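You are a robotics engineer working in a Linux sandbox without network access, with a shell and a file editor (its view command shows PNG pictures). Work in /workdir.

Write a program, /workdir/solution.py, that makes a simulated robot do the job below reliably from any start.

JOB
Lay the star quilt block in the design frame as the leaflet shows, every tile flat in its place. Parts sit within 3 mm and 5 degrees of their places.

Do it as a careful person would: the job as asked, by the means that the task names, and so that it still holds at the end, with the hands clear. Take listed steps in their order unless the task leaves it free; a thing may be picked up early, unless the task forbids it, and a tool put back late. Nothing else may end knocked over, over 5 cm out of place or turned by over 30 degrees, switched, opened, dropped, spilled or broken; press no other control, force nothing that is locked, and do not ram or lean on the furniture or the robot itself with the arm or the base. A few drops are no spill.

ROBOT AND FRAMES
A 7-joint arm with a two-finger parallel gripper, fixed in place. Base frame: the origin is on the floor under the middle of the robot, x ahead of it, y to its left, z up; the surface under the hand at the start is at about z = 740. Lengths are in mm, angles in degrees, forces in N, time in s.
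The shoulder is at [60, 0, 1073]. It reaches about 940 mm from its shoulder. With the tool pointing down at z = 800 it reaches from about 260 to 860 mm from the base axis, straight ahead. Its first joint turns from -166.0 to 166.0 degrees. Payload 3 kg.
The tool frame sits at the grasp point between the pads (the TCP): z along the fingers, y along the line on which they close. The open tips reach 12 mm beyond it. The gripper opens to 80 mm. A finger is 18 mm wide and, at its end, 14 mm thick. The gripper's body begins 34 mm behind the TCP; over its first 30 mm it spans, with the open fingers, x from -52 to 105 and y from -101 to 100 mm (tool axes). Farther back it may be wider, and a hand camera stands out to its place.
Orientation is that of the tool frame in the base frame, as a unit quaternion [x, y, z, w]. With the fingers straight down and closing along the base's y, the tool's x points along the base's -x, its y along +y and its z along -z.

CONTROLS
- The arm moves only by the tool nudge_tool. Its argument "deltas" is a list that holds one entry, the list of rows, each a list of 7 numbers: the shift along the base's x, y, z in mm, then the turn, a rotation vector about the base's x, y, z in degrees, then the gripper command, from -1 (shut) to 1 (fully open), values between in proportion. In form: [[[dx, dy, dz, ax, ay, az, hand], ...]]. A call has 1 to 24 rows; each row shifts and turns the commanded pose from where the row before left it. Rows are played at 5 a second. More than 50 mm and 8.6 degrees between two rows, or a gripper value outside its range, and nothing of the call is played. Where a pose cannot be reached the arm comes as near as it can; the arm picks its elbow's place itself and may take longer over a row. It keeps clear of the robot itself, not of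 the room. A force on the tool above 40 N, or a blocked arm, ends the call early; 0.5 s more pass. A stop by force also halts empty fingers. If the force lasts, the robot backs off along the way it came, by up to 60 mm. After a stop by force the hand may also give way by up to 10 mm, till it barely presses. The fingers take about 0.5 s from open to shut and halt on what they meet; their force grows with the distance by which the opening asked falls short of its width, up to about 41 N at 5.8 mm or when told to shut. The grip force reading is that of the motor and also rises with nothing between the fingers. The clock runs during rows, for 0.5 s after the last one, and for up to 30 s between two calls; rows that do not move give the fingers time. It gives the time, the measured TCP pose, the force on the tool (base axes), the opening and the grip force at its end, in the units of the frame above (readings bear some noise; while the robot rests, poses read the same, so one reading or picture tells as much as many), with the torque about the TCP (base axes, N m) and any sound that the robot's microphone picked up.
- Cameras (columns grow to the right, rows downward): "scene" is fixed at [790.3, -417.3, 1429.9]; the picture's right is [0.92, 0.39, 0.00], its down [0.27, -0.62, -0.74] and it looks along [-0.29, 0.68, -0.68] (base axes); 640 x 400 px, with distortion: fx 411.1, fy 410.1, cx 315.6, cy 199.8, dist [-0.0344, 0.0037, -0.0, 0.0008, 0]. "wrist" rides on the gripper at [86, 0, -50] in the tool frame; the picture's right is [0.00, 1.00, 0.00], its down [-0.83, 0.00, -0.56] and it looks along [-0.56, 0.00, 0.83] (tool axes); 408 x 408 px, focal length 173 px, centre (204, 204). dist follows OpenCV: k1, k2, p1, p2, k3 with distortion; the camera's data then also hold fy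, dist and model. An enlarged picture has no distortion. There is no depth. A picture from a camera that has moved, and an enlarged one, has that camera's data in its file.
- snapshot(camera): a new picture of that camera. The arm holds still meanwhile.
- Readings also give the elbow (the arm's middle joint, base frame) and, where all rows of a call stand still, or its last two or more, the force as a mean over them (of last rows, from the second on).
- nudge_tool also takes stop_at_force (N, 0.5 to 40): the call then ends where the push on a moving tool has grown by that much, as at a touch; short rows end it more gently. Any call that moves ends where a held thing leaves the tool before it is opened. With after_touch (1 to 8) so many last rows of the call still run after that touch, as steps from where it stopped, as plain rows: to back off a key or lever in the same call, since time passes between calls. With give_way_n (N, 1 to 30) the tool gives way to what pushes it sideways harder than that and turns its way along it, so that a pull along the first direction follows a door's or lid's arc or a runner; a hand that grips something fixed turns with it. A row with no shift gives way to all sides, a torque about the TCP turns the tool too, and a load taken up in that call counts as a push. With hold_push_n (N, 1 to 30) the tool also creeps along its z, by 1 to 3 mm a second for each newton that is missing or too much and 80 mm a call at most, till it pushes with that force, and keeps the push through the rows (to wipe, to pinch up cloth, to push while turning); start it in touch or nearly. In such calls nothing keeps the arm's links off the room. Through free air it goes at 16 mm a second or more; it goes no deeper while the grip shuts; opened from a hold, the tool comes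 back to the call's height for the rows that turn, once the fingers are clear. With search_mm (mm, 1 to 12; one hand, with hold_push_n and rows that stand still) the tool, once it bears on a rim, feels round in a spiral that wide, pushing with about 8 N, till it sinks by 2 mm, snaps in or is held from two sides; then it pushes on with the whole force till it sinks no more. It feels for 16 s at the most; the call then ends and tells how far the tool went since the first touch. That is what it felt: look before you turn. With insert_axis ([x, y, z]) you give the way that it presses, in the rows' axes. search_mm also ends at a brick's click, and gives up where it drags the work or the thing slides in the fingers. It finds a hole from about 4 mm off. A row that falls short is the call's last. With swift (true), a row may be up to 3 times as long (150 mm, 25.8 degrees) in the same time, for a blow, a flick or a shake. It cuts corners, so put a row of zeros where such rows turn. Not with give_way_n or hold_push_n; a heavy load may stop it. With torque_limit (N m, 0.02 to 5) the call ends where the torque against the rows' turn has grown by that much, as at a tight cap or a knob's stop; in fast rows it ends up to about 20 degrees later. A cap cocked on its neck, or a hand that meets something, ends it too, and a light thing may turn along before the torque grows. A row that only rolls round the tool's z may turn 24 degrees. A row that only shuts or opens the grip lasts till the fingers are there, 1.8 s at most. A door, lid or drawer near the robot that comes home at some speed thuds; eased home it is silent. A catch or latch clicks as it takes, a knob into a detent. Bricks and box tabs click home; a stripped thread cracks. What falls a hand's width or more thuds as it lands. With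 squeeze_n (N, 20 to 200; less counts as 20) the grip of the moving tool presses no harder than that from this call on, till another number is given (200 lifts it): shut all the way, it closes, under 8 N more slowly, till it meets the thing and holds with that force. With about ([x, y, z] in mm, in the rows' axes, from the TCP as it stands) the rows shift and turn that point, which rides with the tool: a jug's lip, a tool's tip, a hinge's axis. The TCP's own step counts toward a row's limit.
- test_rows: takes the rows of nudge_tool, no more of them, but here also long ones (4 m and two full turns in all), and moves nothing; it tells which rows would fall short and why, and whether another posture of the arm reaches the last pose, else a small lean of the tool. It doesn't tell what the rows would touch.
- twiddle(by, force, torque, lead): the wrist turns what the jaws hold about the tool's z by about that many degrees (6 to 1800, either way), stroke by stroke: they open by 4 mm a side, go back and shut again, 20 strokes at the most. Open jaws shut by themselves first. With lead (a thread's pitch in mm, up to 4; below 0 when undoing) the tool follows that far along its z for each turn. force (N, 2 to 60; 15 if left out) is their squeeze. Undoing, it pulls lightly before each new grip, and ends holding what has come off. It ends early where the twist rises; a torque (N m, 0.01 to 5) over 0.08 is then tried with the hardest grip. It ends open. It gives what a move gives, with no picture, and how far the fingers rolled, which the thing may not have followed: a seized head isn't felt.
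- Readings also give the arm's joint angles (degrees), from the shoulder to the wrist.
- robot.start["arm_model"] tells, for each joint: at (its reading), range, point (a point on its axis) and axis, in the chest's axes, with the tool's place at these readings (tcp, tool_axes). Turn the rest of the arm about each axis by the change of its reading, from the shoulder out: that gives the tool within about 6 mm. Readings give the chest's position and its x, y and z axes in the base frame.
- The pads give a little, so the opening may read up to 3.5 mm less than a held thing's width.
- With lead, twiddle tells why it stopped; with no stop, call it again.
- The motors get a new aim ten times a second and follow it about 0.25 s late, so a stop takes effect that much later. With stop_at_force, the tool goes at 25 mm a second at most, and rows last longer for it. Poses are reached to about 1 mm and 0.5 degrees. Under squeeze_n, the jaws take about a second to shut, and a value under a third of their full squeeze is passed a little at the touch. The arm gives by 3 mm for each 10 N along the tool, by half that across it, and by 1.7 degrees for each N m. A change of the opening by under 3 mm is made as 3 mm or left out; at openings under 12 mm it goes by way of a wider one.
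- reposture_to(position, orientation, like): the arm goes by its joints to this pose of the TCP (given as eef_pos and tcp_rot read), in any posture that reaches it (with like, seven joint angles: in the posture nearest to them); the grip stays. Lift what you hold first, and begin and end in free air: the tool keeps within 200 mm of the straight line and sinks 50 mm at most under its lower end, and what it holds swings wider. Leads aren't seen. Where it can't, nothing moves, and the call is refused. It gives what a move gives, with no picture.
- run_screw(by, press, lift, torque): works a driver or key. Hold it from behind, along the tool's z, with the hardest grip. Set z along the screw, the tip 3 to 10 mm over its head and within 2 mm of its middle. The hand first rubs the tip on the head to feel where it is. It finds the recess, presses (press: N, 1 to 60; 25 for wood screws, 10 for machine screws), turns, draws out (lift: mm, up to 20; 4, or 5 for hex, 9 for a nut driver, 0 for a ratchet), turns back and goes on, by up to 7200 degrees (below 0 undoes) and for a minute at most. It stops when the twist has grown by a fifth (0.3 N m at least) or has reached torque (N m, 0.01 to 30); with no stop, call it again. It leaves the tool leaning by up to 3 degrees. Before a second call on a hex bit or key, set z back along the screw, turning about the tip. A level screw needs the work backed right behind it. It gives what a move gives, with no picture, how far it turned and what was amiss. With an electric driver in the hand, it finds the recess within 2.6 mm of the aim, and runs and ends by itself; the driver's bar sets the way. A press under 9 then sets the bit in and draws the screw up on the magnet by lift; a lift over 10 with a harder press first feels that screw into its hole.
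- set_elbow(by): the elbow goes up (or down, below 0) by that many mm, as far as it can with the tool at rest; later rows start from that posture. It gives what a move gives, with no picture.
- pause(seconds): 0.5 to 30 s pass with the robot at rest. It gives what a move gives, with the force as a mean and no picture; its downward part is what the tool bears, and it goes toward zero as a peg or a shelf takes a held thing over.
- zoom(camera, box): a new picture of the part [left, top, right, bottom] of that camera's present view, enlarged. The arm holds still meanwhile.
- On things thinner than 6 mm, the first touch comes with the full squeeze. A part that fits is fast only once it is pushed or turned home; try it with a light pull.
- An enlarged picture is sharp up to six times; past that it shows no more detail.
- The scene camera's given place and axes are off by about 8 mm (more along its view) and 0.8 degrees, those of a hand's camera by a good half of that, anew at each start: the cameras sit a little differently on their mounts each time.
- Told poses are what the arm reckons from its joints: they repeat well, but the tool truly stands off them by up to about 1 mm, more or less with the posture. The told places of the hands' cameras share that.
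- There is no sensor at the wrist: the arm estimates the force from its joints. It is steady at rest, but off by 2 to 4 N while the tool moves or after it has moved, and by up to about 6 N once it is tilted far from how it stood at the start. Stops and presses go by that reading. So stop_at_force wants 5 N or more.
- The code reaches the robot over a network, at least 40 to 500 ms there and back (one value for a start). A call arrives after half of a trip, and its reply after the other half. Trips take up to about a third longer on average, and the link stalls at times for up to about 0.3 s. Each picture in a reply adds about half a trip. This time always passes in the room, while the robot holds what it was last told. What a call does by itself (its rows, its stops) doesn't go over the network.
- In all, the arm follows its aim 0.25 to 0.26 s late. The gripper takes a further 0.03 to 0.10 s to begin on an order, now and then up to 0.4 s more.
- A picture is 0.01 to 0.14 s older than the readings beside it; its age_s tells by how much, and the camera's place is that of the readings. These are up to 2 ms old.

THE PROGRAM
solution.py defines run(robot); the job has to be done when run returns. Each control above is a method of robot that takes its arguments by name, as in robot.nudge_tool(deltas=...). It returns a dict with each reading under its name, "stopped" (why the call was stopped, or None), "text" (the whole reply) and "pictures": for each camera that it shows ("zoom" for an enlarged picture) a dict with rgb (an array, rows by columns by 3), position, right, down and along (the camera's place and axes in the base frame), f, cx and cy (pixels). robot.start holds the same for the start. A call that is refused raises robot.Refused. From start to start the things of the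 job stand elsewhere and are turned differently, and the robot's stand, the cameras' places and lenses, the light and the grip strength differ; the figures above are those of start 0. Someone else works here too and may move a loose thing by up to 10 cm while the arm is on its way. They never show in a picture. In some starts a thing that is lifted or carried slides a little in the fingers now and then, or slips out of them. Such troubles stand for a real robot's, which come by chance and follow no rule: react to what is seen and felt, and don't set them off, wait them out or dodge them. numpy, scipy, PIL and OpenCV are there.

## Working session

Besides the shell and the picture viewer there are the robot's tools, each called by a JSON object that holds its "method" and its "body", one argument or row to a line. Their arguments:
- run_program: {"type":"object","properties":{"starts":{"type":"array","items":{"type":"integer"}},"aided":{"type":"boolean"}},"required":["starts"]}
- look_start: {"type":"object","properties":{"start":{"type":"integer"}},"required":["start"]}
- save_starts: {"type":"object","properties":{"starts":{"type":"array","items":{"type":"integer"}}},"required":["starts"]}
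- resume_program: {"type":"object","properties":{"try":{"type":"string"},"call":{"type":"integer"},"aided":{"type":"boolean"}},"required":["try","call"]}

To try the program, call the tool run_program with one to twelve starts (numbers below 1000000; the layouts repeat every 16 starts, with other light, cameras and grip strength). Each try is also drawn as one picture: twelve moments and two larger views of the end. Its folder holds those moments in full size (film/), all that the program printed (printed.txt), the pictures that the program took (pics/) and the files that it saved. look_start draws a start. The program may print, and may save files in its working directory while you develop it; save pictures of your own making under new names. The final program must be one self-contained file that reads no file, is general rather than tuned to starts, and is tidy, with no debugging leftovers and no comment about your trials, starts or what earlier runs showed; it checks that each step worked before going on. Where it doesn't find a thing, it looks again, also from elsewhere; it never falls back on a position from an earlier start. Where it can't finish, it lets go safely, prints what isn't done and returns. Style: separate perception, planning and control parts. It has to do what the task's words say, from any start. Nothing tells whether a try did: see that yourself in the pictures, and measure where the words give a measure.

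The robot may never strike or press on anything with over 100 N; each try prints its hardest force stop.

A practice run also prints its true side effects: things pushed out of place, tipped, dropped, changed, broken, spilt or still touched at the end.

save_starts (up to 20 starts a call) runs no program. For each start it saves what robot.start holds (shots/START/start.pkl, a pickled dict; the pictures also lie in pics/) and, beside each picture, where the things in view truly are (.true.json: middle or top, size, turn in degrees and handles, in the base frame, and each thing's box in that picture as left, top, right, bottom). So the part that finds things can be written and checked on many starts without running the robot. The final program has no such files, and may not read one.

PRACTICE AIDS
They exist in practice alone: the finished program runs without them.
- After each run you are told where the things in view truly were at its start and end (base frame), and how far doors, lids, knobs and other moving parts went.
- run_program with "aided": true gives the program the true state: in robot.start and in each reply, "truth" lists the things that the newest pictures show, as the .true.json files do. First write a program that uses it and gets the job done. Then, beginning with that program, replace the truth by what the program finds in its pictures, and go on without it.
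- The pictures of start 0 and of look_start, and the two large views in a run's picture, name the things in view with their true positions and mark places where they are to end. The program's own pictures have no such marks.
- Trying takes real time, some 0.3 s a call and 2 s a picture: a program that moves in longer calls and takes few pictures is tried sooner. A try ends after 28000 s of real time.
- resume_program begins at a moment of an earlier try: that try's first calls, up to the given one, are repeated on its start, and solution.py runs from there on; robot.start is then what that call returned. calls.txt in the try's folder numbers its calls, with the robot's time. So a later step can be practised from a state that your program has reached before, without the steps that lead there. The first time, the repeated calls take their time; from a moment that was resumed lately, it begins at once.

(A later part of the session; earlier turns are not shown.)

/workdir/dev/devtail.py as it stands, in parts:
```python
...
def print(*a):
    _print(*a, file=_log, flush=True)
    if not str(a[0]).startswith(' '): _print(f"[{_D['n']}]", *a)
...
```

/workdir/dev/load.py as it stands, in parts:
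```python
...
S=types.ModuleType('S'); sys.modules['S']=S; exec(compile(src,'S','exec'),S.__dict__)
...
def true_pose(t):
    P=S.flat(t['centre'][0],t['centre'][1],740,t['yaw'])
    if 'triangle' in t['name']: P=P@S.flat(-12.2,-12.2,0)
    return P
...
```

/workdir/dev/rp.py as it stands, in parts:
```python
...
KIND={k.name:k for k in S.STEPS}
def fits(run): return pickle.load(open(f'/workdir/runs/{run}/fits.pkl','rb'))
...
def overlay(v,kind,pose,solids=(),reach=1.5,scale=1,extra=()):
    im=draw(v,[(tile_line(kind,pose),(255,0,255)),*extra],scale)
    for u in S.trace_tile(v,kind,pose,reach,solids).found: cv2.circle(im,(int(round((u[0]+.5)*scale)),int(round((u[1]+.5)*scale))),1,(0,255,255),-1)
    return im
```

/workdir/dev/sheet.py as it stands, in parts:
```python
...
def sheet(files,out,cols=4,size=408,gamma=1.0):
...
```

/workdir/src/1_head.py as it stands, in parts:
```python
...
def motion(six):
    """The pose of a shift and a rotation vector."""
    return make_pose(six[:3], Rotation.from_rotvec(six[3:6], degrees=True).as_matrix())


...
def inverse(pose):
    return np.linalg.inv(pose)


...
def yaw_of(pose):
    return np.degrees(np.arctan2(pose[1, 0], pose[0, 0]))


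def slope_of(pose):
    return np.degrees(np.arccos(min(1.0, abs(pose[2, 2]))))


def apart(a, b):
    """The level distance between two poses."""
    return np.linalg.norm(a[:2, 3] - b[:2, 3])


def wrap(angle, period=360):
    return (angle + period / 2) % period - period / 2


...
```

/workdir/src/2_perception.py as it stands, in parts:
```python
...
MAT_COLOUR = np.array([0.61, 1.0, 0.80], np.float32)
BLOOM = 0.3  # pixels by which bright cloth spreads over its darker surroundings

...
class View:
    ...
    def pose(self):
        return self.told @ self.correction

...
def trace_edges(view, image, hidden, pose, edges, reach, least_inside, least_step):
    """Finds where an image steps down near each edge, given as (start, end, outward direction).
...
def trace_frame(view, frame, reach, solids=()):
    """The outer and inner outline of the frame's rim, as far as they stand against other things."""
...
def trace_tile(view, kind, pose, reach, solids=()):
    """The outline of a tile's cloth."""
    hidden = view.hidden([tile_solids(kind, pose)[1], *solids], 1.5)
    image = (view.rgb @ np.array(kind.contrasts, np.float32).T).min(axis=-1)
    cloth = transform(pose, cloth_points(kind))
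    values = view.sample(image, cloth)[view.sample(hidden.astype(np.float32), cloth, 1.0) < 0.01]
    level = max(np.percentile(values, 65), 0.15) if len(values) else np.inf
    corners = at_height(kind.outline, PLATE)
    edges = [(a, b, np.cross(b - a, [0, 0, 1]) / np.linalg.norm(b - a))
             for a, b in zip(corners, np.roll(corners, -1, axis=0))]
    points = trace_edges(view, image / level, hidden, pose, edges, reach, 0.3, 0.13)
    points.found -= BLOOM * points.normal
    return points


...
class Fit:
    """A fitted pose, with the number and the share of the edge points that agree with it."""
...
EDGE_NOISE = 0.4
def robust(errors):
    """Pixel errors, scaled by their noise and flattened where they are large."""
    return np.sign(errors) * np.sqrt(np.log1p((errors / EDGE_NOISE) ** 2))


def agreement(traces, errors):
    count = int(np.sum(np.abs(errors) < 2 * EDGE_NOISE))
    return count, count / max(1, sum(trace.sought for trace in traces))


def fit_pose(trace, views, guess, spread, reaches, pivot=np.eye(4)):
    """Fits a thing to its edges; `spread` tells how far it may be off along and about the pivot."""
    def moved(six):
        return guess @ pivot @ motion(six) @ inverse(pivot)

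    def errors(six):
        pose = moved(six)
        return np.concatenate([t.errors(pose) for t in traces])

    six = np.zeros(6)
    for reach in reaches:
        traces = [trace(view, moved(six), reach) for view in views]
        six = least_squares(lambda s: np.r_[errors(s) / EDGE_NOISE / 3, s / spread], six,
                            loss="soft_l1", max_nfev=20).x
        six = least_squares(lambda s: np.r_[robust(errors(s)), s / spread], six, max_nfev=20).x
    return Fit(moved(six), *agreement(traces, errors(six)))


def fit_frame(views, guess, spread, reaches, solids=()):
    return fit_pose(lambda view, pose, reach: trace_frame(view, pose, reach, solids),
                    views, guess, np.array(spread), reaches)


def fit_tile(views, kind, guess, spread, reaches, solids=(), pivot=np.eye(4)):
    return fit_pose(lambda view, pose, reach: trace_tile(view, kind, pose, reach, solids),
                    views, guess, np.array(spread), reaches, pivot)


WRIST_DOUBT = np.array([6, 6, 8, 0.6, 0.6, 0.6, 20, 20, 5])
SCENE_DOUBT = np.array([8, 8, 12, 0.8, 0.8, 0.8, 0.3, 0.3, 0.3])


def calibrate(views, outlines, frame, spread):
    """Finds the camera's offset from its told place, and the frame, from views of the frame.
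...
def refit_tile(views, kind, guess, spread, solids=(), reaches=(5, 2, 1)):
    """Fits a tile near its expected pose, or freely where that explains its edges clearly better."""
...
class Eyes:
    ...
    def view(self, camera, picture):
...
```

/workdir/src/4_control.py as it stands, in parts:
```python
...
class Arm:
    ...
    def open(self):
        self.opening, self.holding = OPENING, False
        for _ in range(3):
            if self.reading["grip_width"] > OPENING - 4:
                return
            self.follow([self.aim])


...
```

View /tmp/a.png

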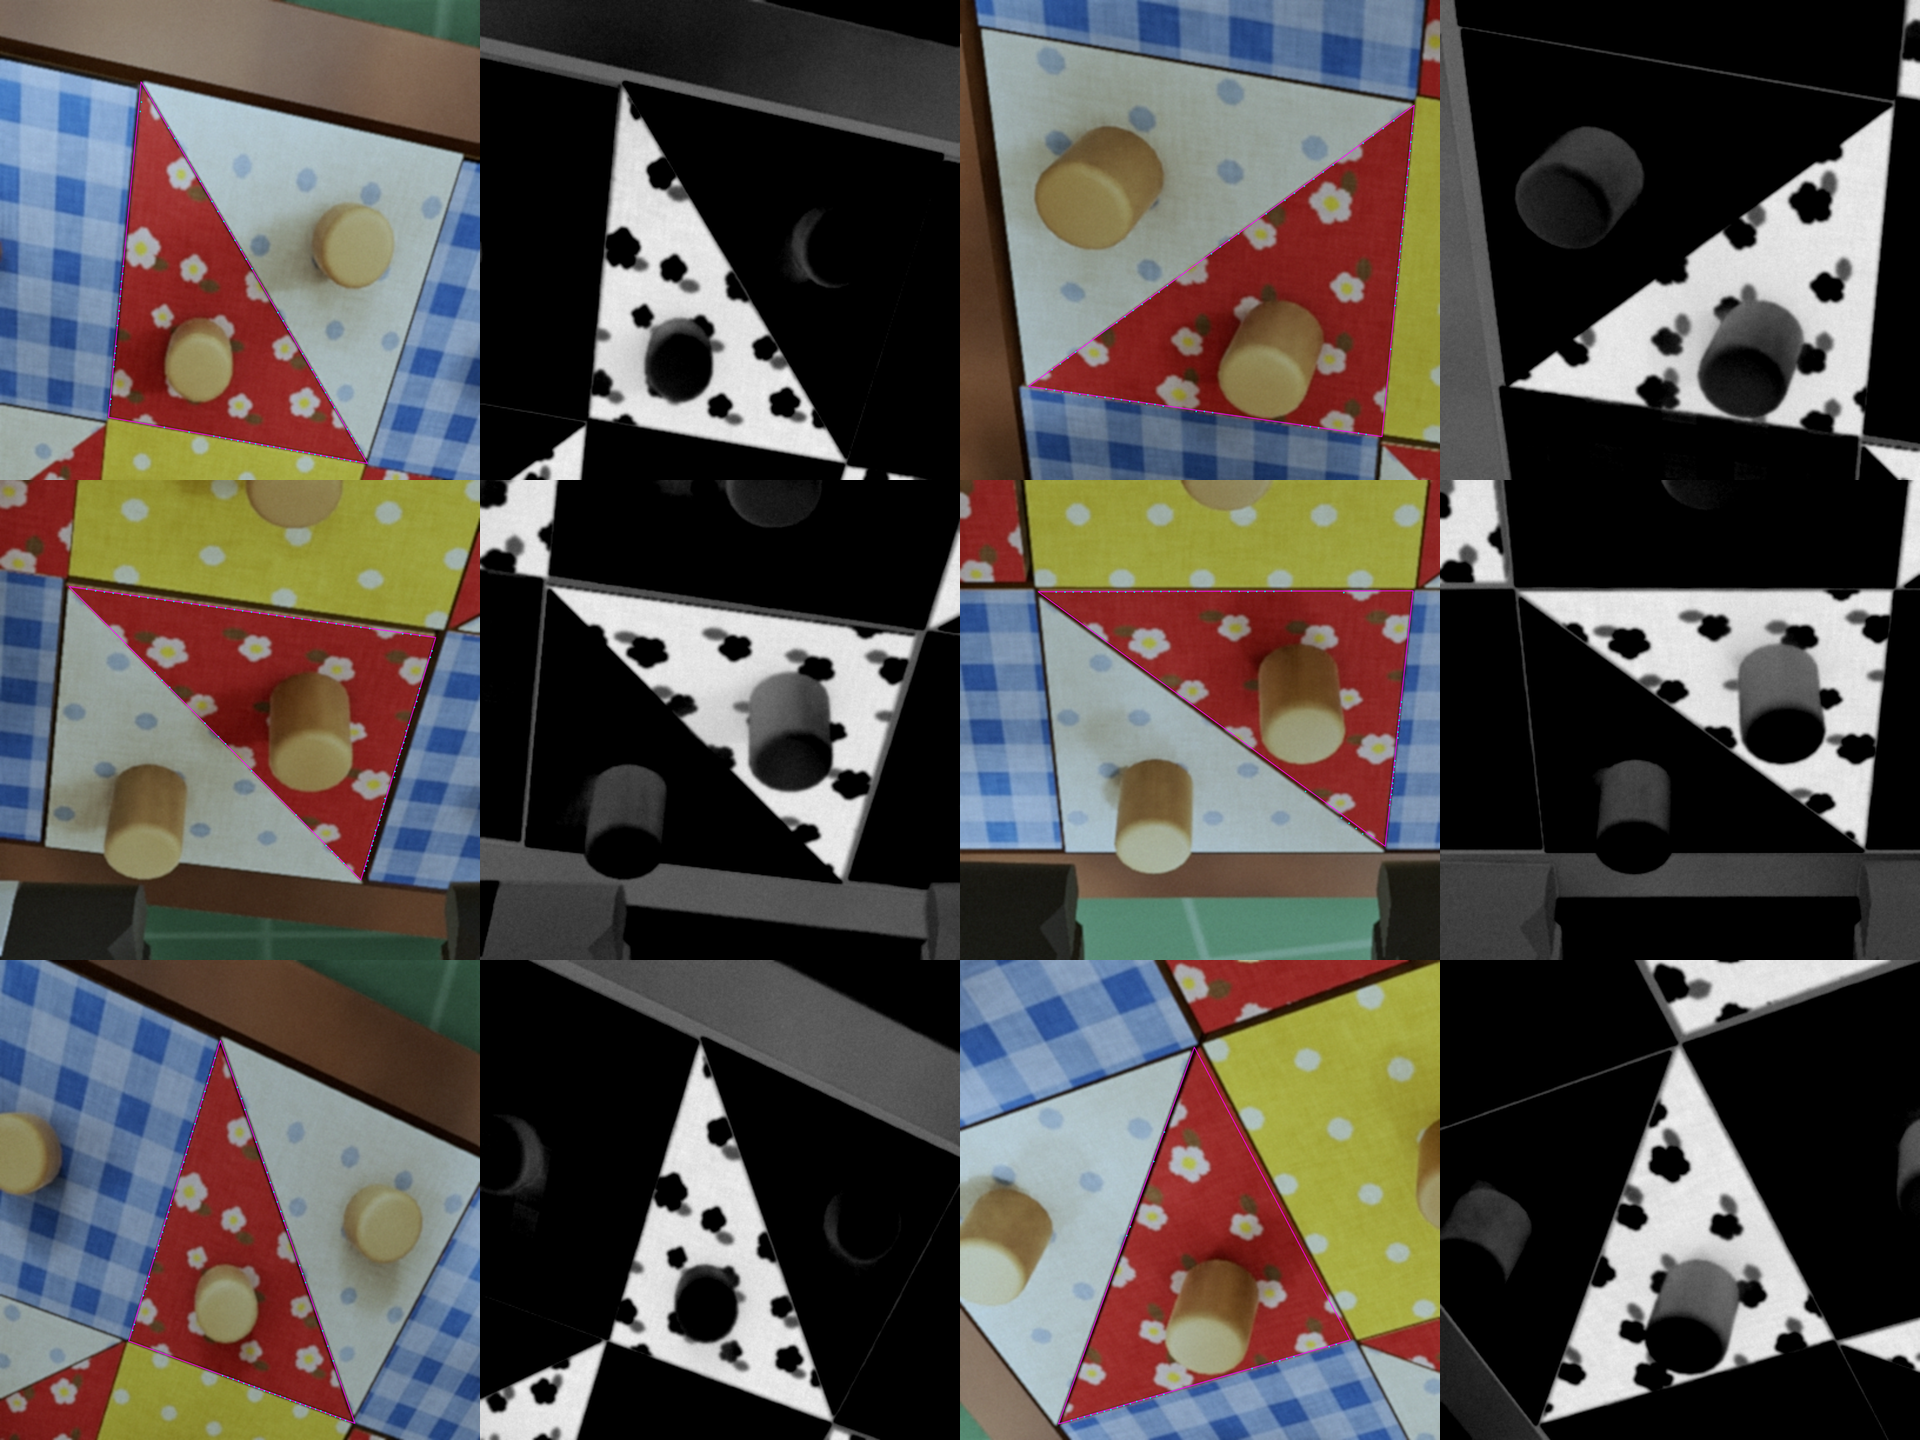

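```bash
cd /workdir; python3 - <<'EOF'
p='src/2_perception.py'; s=open(p).read()
s=s.replace("points = trace_edges(view, image / level, hidden, pose, edges, reach, 0.3, 0.13)","points = trace_edges(view, np.maximum(image / level, FLOOR), hidden, pose, edges, reach, 0.3, 0.13)")
s=s.replace("BLOOM = 0.3 ","FLOOR = 0.0\nBLOOM = 0.3 ")
open(p,'w').write(s)
EOF
cd dev; cat > an18.py <<'EOF'
from rp import *
from multiprocessing import Pool
cv2.setNumThreads(1)
VAR=eval(sys.argv[1])
def one(run):
    out=[]
    for i,e in enumerate(fits(run)):
        if e['what']=='tile' and e['spread'] in (S.LAID,S.LYING) and (i%2 or e['spread']==S.LAID):
            t=min((t for t in e['truth'] if t['name'].startswith(e['kind'])),key=lambda t:S.apart(true_pose(t),e['pose']))
            P=true_pose(t); z=749 if e['spread']==S.LAID else 740
            if t['tilt']>0 or abs(t['foot_top_z'][0]-z)>.6 or S.apart(P,e['guess'])>8: continue
            v=view(run,e['view']); k=KIND[e['kind']]
            for j,var in enumerate(VAR):
                S.__dict__.update(var)
                f=S.refit_tile([v],k,e['guess'],e['spread'],e['solids'])
                out.append((j,e['kind'],z,f.share,f.pose[2,3]-z,S.slope_of(f.pose),S.apart(f.pose,P),S.wrap(S.yaw_of(f.pose)-t['yaw'],k.period)))
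    return out
if __name__=='__main__':
    runs=sys.argv[2:] or ['015_start17','015_start200','015_start202','015_start204','010_start21','010_start27','010_start25','010_start18']
    with Pool(2) as p: R=sum(p.map(one,runs,1),[])
    for z in (749,740):
      for k in KIND:
        for j in range(len(VAR)):
            r=np.array([x[3:] for x in R if x[:3]==(j,k,z)])
            print(z,k,VAR[j],len(r),'share',np.percentile(r[:,0],[0,10,50]),f'z {r[:,1].mean():.2f} sd {r[:,1].std():.2f} max {abs(r[:,1]).max():.1f} slope max {r[:,2].max():.1f} xy {r[:,3].mean():.2f} {r[:,3].max():.1f} yaw {r[:,4].std():.2f}')
EOF
time python3 an18.py "[dict(FLOOR=-9),dict(FLOOR=0),dict(FLOOR=.2)]"
```

```text
749 yellow {'FLOOR': -9} 15 share [0.5  0.68 0.82] z 0.24 sd 0.62 max 1.4 slope max 0.4 xy 1.45 2.5 yaw 0.73
749 yellow {'FLOOR': 0} 15 share [0.79 0.81 0.9 ] z -0.16 sd 0.51 max 1.0 slope max 0.4 xy 1.55 2.6 yaw 0.72
749 yellow {'FLOOR': 0.2} 15 share [0.84 0.86 0.89] z -0.43 sd 0.45 max 1.3 slope max 0.4 xy 1.66 2.8 yaw 0.72
749 red {'FLOOR': -9} 65 share [0.3  0.56 0.69] z -0.06 sd 0.84 max 2.5 slope max 1.5 xy 1.84 3.6 yaw 0.75
749 red {'FLOOR': 0} 65 share [0.65 0.72 0.77] z -0.62 sd 0.58 max 2.4 slope max 1.3 xy 1.95 3.8 yaw 0.73
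749 red {'FLOOR': 0.2} 65 share [0.66 0.75 0.78] z -1.17 sd 0.50 max 2.8 slope max 1.1 xy 2.19 4.1 yaw 0.72
749 cream {'FLOOR': -9} 63 share [0.75 0.88 0.97] z 0.27 sd 0.76 max 3.6 slope max 0.5 xy 1.57 3.5 yaw 0.75
749 cream {'FLOOR': 0} 63 share [0.76 0.88 0.97] z 0.26 sd 0.75 max 3.6 slope max 0.5 xy 1.58 3.5 yaw 0.75
749 cream {'FLOOR': 0.2} 63 share [0.73 0.88 0.97] z 0.09 sd 0.64 max 3.2 slope max 0.5 xy 1.59 3.7 yaw 0.75
749 blue {'FLOOR': -9} 59 share [0.9  0.97 1.  ] z 0.12 sd 0.26 max 0.6 slope max 0.5 xy 1.57 3.1 yaw 0.70
749 blue {'FLOOR': 0} 59 share [0.9  0.98 1.  ] z 0.09 sd 0.26 max 0.6 slope max 0.5 xy 1.57 3.1 yaw 0.70
749 blue {'FLOOR': 0.2} 59 share [0.91 0.98 1.  ] z -0.07 sd 0.24 max 0.8 slope max 0.5 xy 1.59 3.3 yaw 0.71
740 yellow {'FLOOR': -9} 2 share [0.58 0.6  0.68] z 0.62 sd 0.39 max 1.0 slope max 0.5 xy 1.10 1.2 yaw 0.34
740 yellow {'FLOOR': 0} 2 share [0.58 0.6  0.68] z 0.62 sd 0.40 max 1.0 slope max 0.5 xy 1.10 1.2 yaw 0.34
740 yellow {'FLOOR': 0.2} 2 share [0.69 0.71 0.77] z 0.28 sd 0.06 max 0.3 slope max 0.2 xy 1.26 1.3 yaw 0.32
740 red {'FLOOR': -9} 18 share [0.56 0.6  0.68] z -0.42 sd 0.26 max 1.0 slope max 0.6 xy 1.96 3.3 yaw 0.71
740 red {'FLOOR': 0} 18 share [0.67 0.69 0.76] z -2.73 sd 1.97 max 5.3 slope max 1.9 xy 3.12 5.0 yaw 0.85
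740 red {'FLOOR': 0.2} 18 share [0.74 0.75 0.79] z -5.53 sd 1.04 max 8.0 slope max 2.4 xy 4.80 6.4 yaw 0.85
740 cream {'FLOOR': -9} 21 share [0.99 1.   1.  ] z 0.19 sd 0.50 max 1.6 slope max 0.7 xy 1.45 2.8 yaw 0.77
740 cream {'FLOOR': 0} 21 share [0.99 1.   1.  ] z 0.18 sd 0.50 max 1.6 slope max 0.7 xy 1.45 2.8 yaw 0.77
740 cream {'FLOOR': 0.2} 21 share [1. 1. 1.] z -0.12 sd 0.45 max 1.3 slope max 0.5 xy 1.51 3.0 yaw 0.77
740 blue {'FLOOR': -9} 14 share [1. 1. 1.] z 0.07 sd 0.47 max 1.0 slope max 0.3 xy 1.12 2.1 yaw 0.69
740 blue {'FLOOR': 0} 14 share [1. 1. 1.] z 0.02 sd 0.46 max 0.9 slope max 0.3 xy 1.12 2.2 yaw 0.68
740 blue {'FLOOR': 0.2} 14 share [1. 1. 1.] z -0.49 sd 0.36 max 1.1 slope max 0.5 xy 1.22 2.6 yaw 0.67
real	1m29.159s
user	2m36.571s
sys	0m3.517s
```

```bash
cd /workdir/dev; cat > an19.py <<'EOF'
from rp import *
S.FLOOR=0
out=[]
for run in ['015_start17','015_start200','015_start202','015_start204','015_start201','015_start203','010_start21','010_start27','010_start25','010_start18','010_start26','010_start29']:
    for i,e in enumerate(fits(run)):
        if e['what']=='tile' and e['spread']==S.LAID and e['kind']=='cream':
            t=min((t for t in e['truth'] if t['name'].startswith(e['kind'])),key=lambda t:S.apart(true_pose(t),e['pose']))
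            out.append((abs(e['pose'][2,3]-t['foot_top_z'][0]),run,e))
out.sort(key=lambda o:-o[0]); ims=[]
for d,run,e in out[:6]:
    v=view(run,e['view']); k=KIND[e['kind']]; print(run,e['view']['n'],round(d,1),e['share'])
    ims.append(overlay(v,k,e['pose'],e['solids'],scale=2))
    im=(v.rgb@np.array(k.contrasts,np.float32).T).min(-1); ims.append(np.dstack([np.clip(im/np.percentile(im,97)*200+40,0,255).astype(np.uint8)]*3))
sheet(ims,'/tmp/a.png',4,440)
EOF
python3 an19.py
```

```text
015_start17 378 3.6 0.8020833333333334
010_start27 139 2.8 1.0
015_start17 156 1.8 0.9545454545454546
015_start17 210 1.8 0.8727272727272727
015_start17 183 1.7 0.9454545454545454
015_start17 136 1.4 1.0
```

View /tmp/a.png

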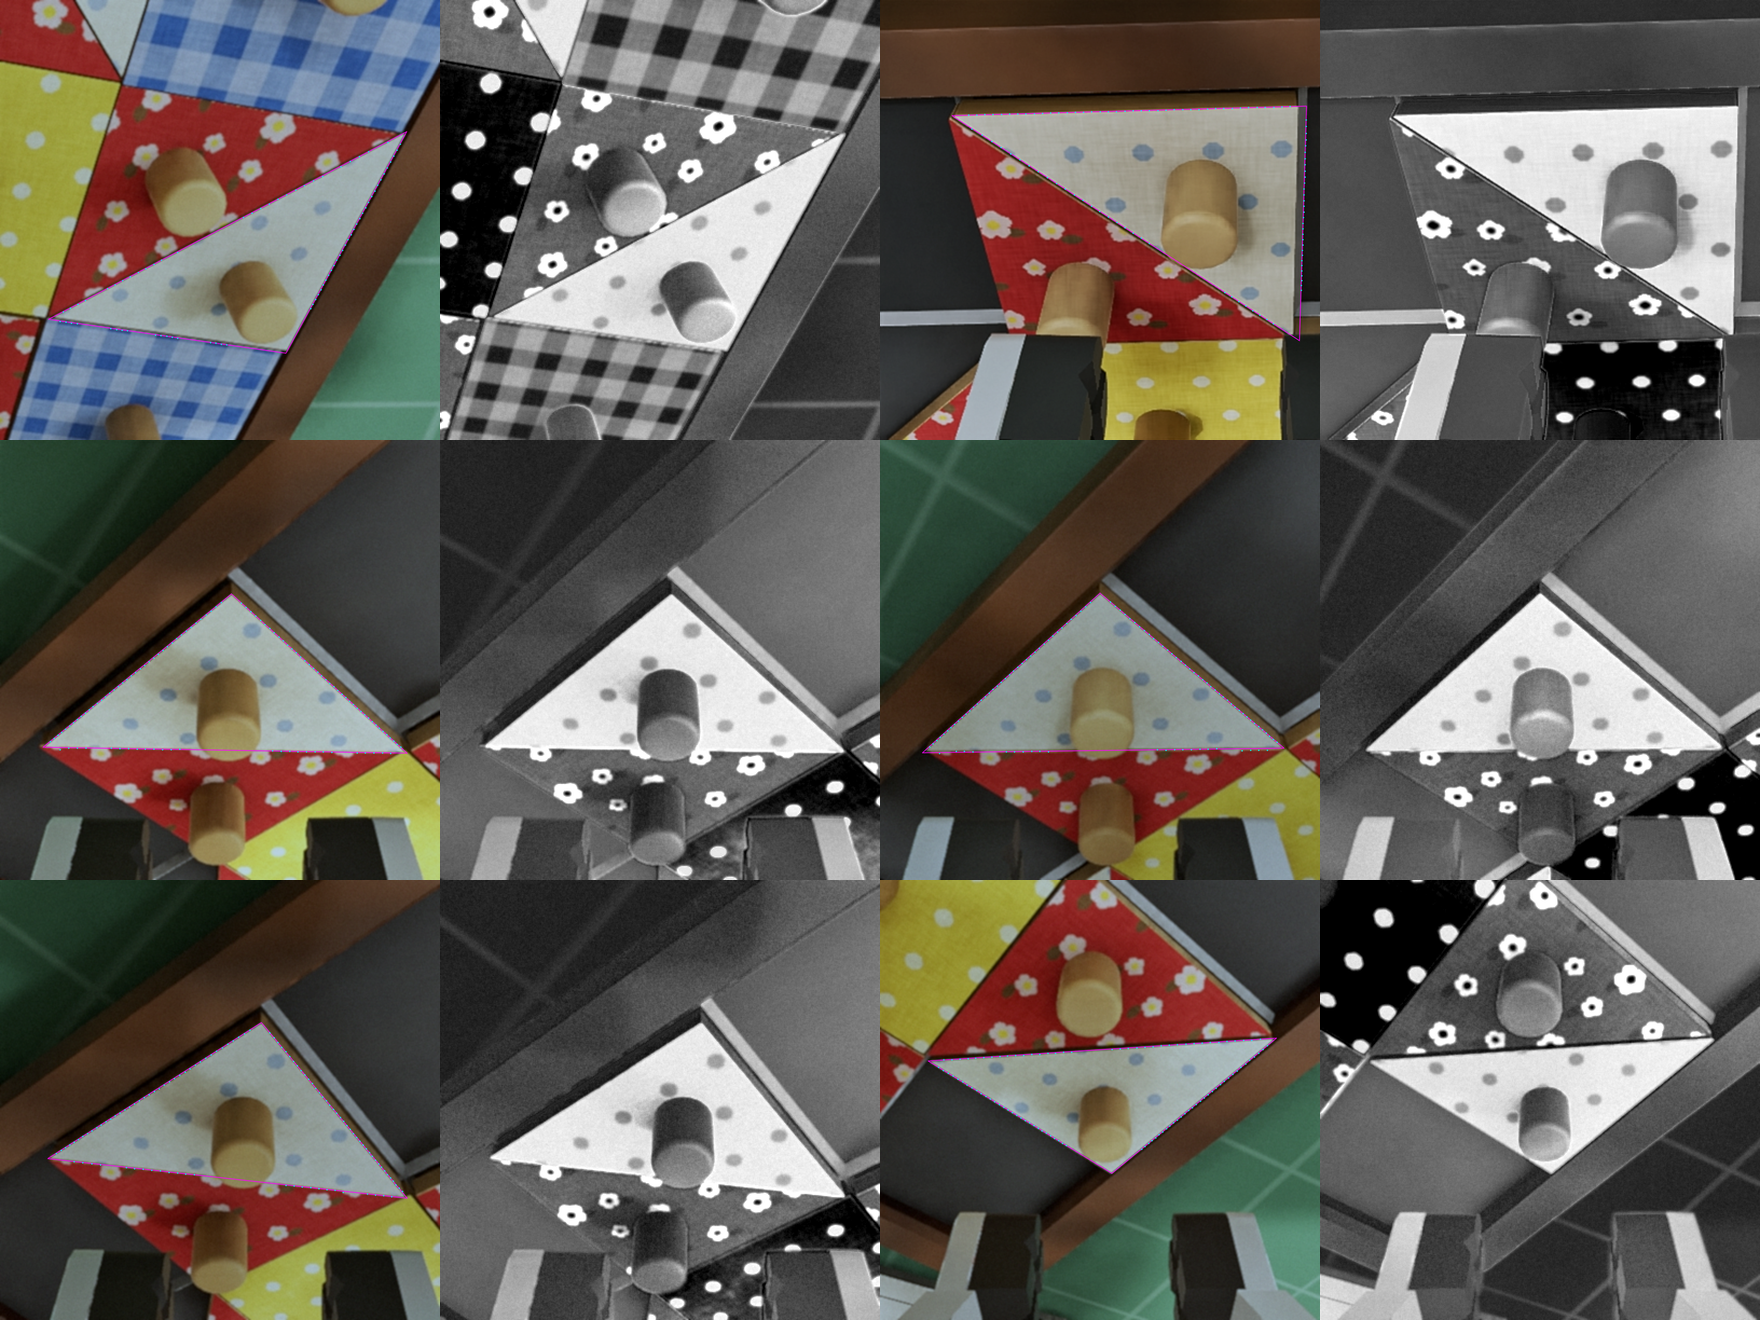

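```bash
cd /workdir; python3 - <<'EOF'
p='src/2_perception.py'; s=open(p).read()
old=s[s.index('def fit_pose('):s.index('WRIST_DOUBT =')]
new='''def fit_pose(trace, views, guess, spread, reaches, pivot=np.eye(4)):
    """Fits a thing to its edges.

    `spread` tells how far it may be off along and about the pivot's axes, and last, by how many
    pixels blur and glare may move all its edges in or out.
    """
    def moved(x):
        return guess @ pivot @ motion(x) @ inverse(pivot)

    def errors(x):
        pose = moved(x)
        return np.concatenate([t.errors(pose) for t in traces]) + x[6]

    x = np.zeros(7)
    for reach in reaches:
        traces = [trace(view, moved(x), reach) for view in views]
        x = least_squares(lambda v: np.r_[errors(v) / EDGE_NOISE / 3, v / spread], x,
                          loss="soft_l1", max_nfev=20).x
        x = least_squares(lambda v: np.r_[robust(errors(v)), v / spread], x, max_nfev=20).x
    return Fit(moved(x), *agreement(traces, errors(x)))


def fit_frame(views, guess, spread, reaches, solids=()):
    return fit_pose(lambda view, pose, reach: trace_frame(view, pose, reach, solids),
                    views, guess, np.r_[spread, 0.02], reaches)


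def fit_tile(views, kind, guess, spread, reaches, solids=(), pivot=np.eye(4)):
    return fit_pose(lambda view, pose, reach: trace_tile(view, kind, pose, reach, solids),
                    views, guess, np.r_[spread, BS], reaches, pivot)


'''
s=s.replace(old,new)
s=s.replace("FLOOR = 0.0\n","FLOOR = 0.0\nBS = 0.5\n")
open(p,'w').write(s)
EOF
cd dev; time python3 an18.py "[dict(FLOOR=0,BS=.3,BLOOM=0),dict(FLOOR=0,BS=.6,BLOOM=0),dict(FLOOR=0,BS=1.2,BLOOM=0),dict(FLOOR=.15,BS=.8,BLOOM=0)]"
```

```text
749 yellow {'FLOOR': 0, 'BS': 0.3, 'BLOOM': 0} 15 share [0.8  0.81 0.89] z 0.12 sd 0.44 max 1.1 slope max 0.4 xy 1.46 2.4 yaw 0.72
749 yellow {'FLOOR': 0, 'BS': 0.6, 'BLOOM': 0} 15 share [0.78 0.81 0.89] z 0.11 sd 0.35 max 0.7 slope max 0.4 xy 1.48 2.4 yaw 0.72
749 yellow {'FLOOR': 0, 'BS': 1.2, 'BLOOM': 0} 15 share [0.8  0.82 0.9 ] z 0.09 sd 0.26 max 0.7 slope max 0.4 xy 1.50 2.4 yaw 0.72
749 yellow {'FLOOR': 0.15, 'BS': 0.8, 'BLOOM': 0} 15 share [0.82 0.85 0.89] z -0.00 sd 0.27 max 0.7 slope max 0.4 xy 1.53 2.4 yaw 0.72
749 red {'FLOOR': 0, 'BS': 0.3, 'BLOOM': 0} 65 share [0.59 0.71 0.77] z -0.05 sd 0.39 max 1.2 slope max 1.3 xy 1.70 3.2 yaw 0.73
749 red {'FLOOR': 0, 'BS': 0.6, 'BLOOM': 0} 65 share [0.65 0.72 0.77] z -0.03 sd 0.27 max 0.8 slope max 1.3 xy 1.69 3.1 yaw 0.73
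749 red {'FLOOR': 0, 'BS': 1.2, 'BLOOM': 0} 65 share [0.64 0.72 0.78] z -0.01 sd 0.27 max 0.8 slope max 1.3 xy 1.68 3.2 yaw 0.73
749 red {'FLOOR': 0.15, 'BS': 0.8, 'BLOOM': 0} 65 share [0.68 0.75 0.78] z -0.09 sd 0.26 max 0.8 slope max 1.2 xy 1.70 3.2 yaw 0.72
749 cream {'FLOOR': 0, 'BS': 0.3, 'BLOOM': 0} 63 share [0.77 0.88 0.97] z 0.57 sd 0.53 max 2.5 slope max 0.5 xy 1.47 3.1 yaw 0.75
749 cream {'FLOOR': 0, 'BS': 0.6, 'BLOOM': 0} 63 share [0.76 0.87 0.97] z 0.39 sd 0.40 max 1.6 slope max 0.5 xy 1.48 3.1 yaw 0.75
749 cream {'FLOOR': 0, 'BS': 1.2, 'BLOOM': 0} 63 share [0.77 0.87 0.97] z 0.28 sd 0.36 max 1.6 slope max 0.5 xy 1.49 3.1 yaw 0.75
749 cream {'FLOOR': 0.15, 'BS': 0.8, 'BLOOM': 0} 63 share [0.74 0.87 0.97] z 0.31 sd 0.35 max 1.5 slope max 0.4 xy 1.49 3.1 yaw 0.75
749 blue {'FLOOR': 0, 'BS': 0.3, 'BLOOM': 0} 59 share [0.91 0.98 1.  ] z 0.35 sd 0.24 max 0.8 slope max 0.5 xy 1.54 3.0 yaw 0.71
749 blue {'FLOOR': 0, 'BS': 0.6, 'BLOOM': 0} 59 share [0.9  0.98 1.  ] z 0.28 sd 0.25 max 0.9 slope max 0.5 xy 1.55 3.0 yaw 0.71
749 blue {'FLOOR': 0, 'BS': 1.2, 'BLOOM': 0} 59 share [0.91 0.98 1.  ] z 0.23 sd 0.30 max 0.9 slope max 0.5 xy 1.56 3.1 yaw 0.71
749 blue {'FLOOR': 0.15, 'BS': 0.8, 'BLOOM': 0} 59 share [0.91 0.98 1.  ] z 0.22 sd 0.25 max 0.8 slope max 0.5 xy 1.56 3.1 yaw 0.71
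740 yellow {'FLOOR': 0, 'BS': 0.3, 'BLOOM': 0} 2 share [0.61 0.63 0.72] z 0.17 sd 0.06 max 0.2 slope max 0.5 xy 1.26 1.5 yaw 0.36
740 yellow {'FLOOR': 0, 'BS': 0.6, 'BLOOM': 0} 2 share [0.62 0.64 0.73] z 0.07 sd 0.03 max 0.1 slope max 0.4 xy 1.32 1.5 yaw 0.34
740 yellow {'FLOOR': 0, 'BS': 1.2, 'BLOOM': 0} 2 share [0.62 0.64 0.73] z 0.05 sd 0.02 max 0.1 slope max 0.4 xy 1.34 1.5 yaw 0.34
740 yellow {'FLOOR': 0.15, 'BS': 0.8, 'BLOOM': 0} 2 share [0.61 0.64 0.73] z 0.05 sd 0.02 max 0.1 slope max 0.3 xy 1.40 1.5 yaw 0.38
740 red {'FLOOR': 0, 'BS': 0.3, 'BLOOM': 0} 18 share [0.72 0.74 0.79] z -0.05 sd 0.02 max 0.1 slope max 0.3 xy 1.63 2.7 yaw 0.72
740 red {'FLOOR': 0, 'BS': 0.6, 'BLOOM': 0} 18 share [0.72 0.74 0.79] z -0.02 sd 0.01 max 0.0 slope max 0.3 xy 1.62 2.7 yaw 0.72
740 red {'FLOOR': 0, 'BS': 1.2, 'BLOOM': 0} 18 share [0.72 0.74 0.79] z -0.01 sd 0.01 max 0.0 slope max 0.3 xy 1.61 2.7 yaw 0.72
740 red {'FLOOR': 0.15, 'BS': 0.8, 'BLOOM': 0} 18 share [0.72 0.75 0.79] z -0.01 sd 0.01 max 0.0 slope max 0.3 xy 1.62 2.7 yaw 0.73
740 cream {'FLOOR': 0, 'BS': 0.3, 'BLOOM': 0} 21 share [0.99 1.   1.  ] z 0.06 sd 0.03 max 0.1 slope max 0.2 xy 1.39 3.0 yaw 0.76
740 cream {'FLOOR': 0, 'BS': 0.6, 'BLOOM': 0} 21 share [0.99 1.   1.  ] z 0.01 sd 0.01 max 0.0 slope max 0.2 xy 1.39 3.0 yaw 0.76
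740 cream {'FLOOR': 0, 'BS': 1.2, 'BLOOM': 0} 21 share [0.99 1.   1.  ] z 0.00 sd 0.01 max 0.0 slope max 0.2 xy 1.39 3.1 yaw 0.76
740 cream {'FLOOR': 0.15, 'BS': 0.8, 'BLOOM': 0} 21 share [1. 1. 1.] z 0.01 sd 0.01 max 0.0 slope max 0.2 xy 1.40 3.0 yaw 0.76
740 blue {'FLOOR': 0, 'BS': 0.3, 'BLOOM': 0} 14 share [1. 1. 1.] z 0.08 sd 0.06 max 0.2 slope max 0.4 xy 1.13 2.2 yaw 0.68
740 blue {'FLOOR': 0, 'BS': 0.6, 'BLOOM': 0} 14 share [1. 1. 1.] z 0.03 sd 0.03 max 0.1 slope max 0.4 xy 1.15 2.3 yaw 0.68
740 blue {'FLOOR': 0, 'BS': 1.2, 'BLOOM': 0} 14 share [1. 1. 1.] z 0.01 sd 0.02 max 0.1 slope max 0.4 xy 1.15 2.3 yaw 0.68
740 blue {'FLOOR': 0.15, 'BS': 0.8, 'BLOOM': 0} 14 share [1. 1. 1.] z 0.01 sd 0.03 max 0.1 slope max 0.4 xy 1.16 2.3 yaw 0.67
real	2m2.855s
user	3m38.466s
sys	0m4.817s
```

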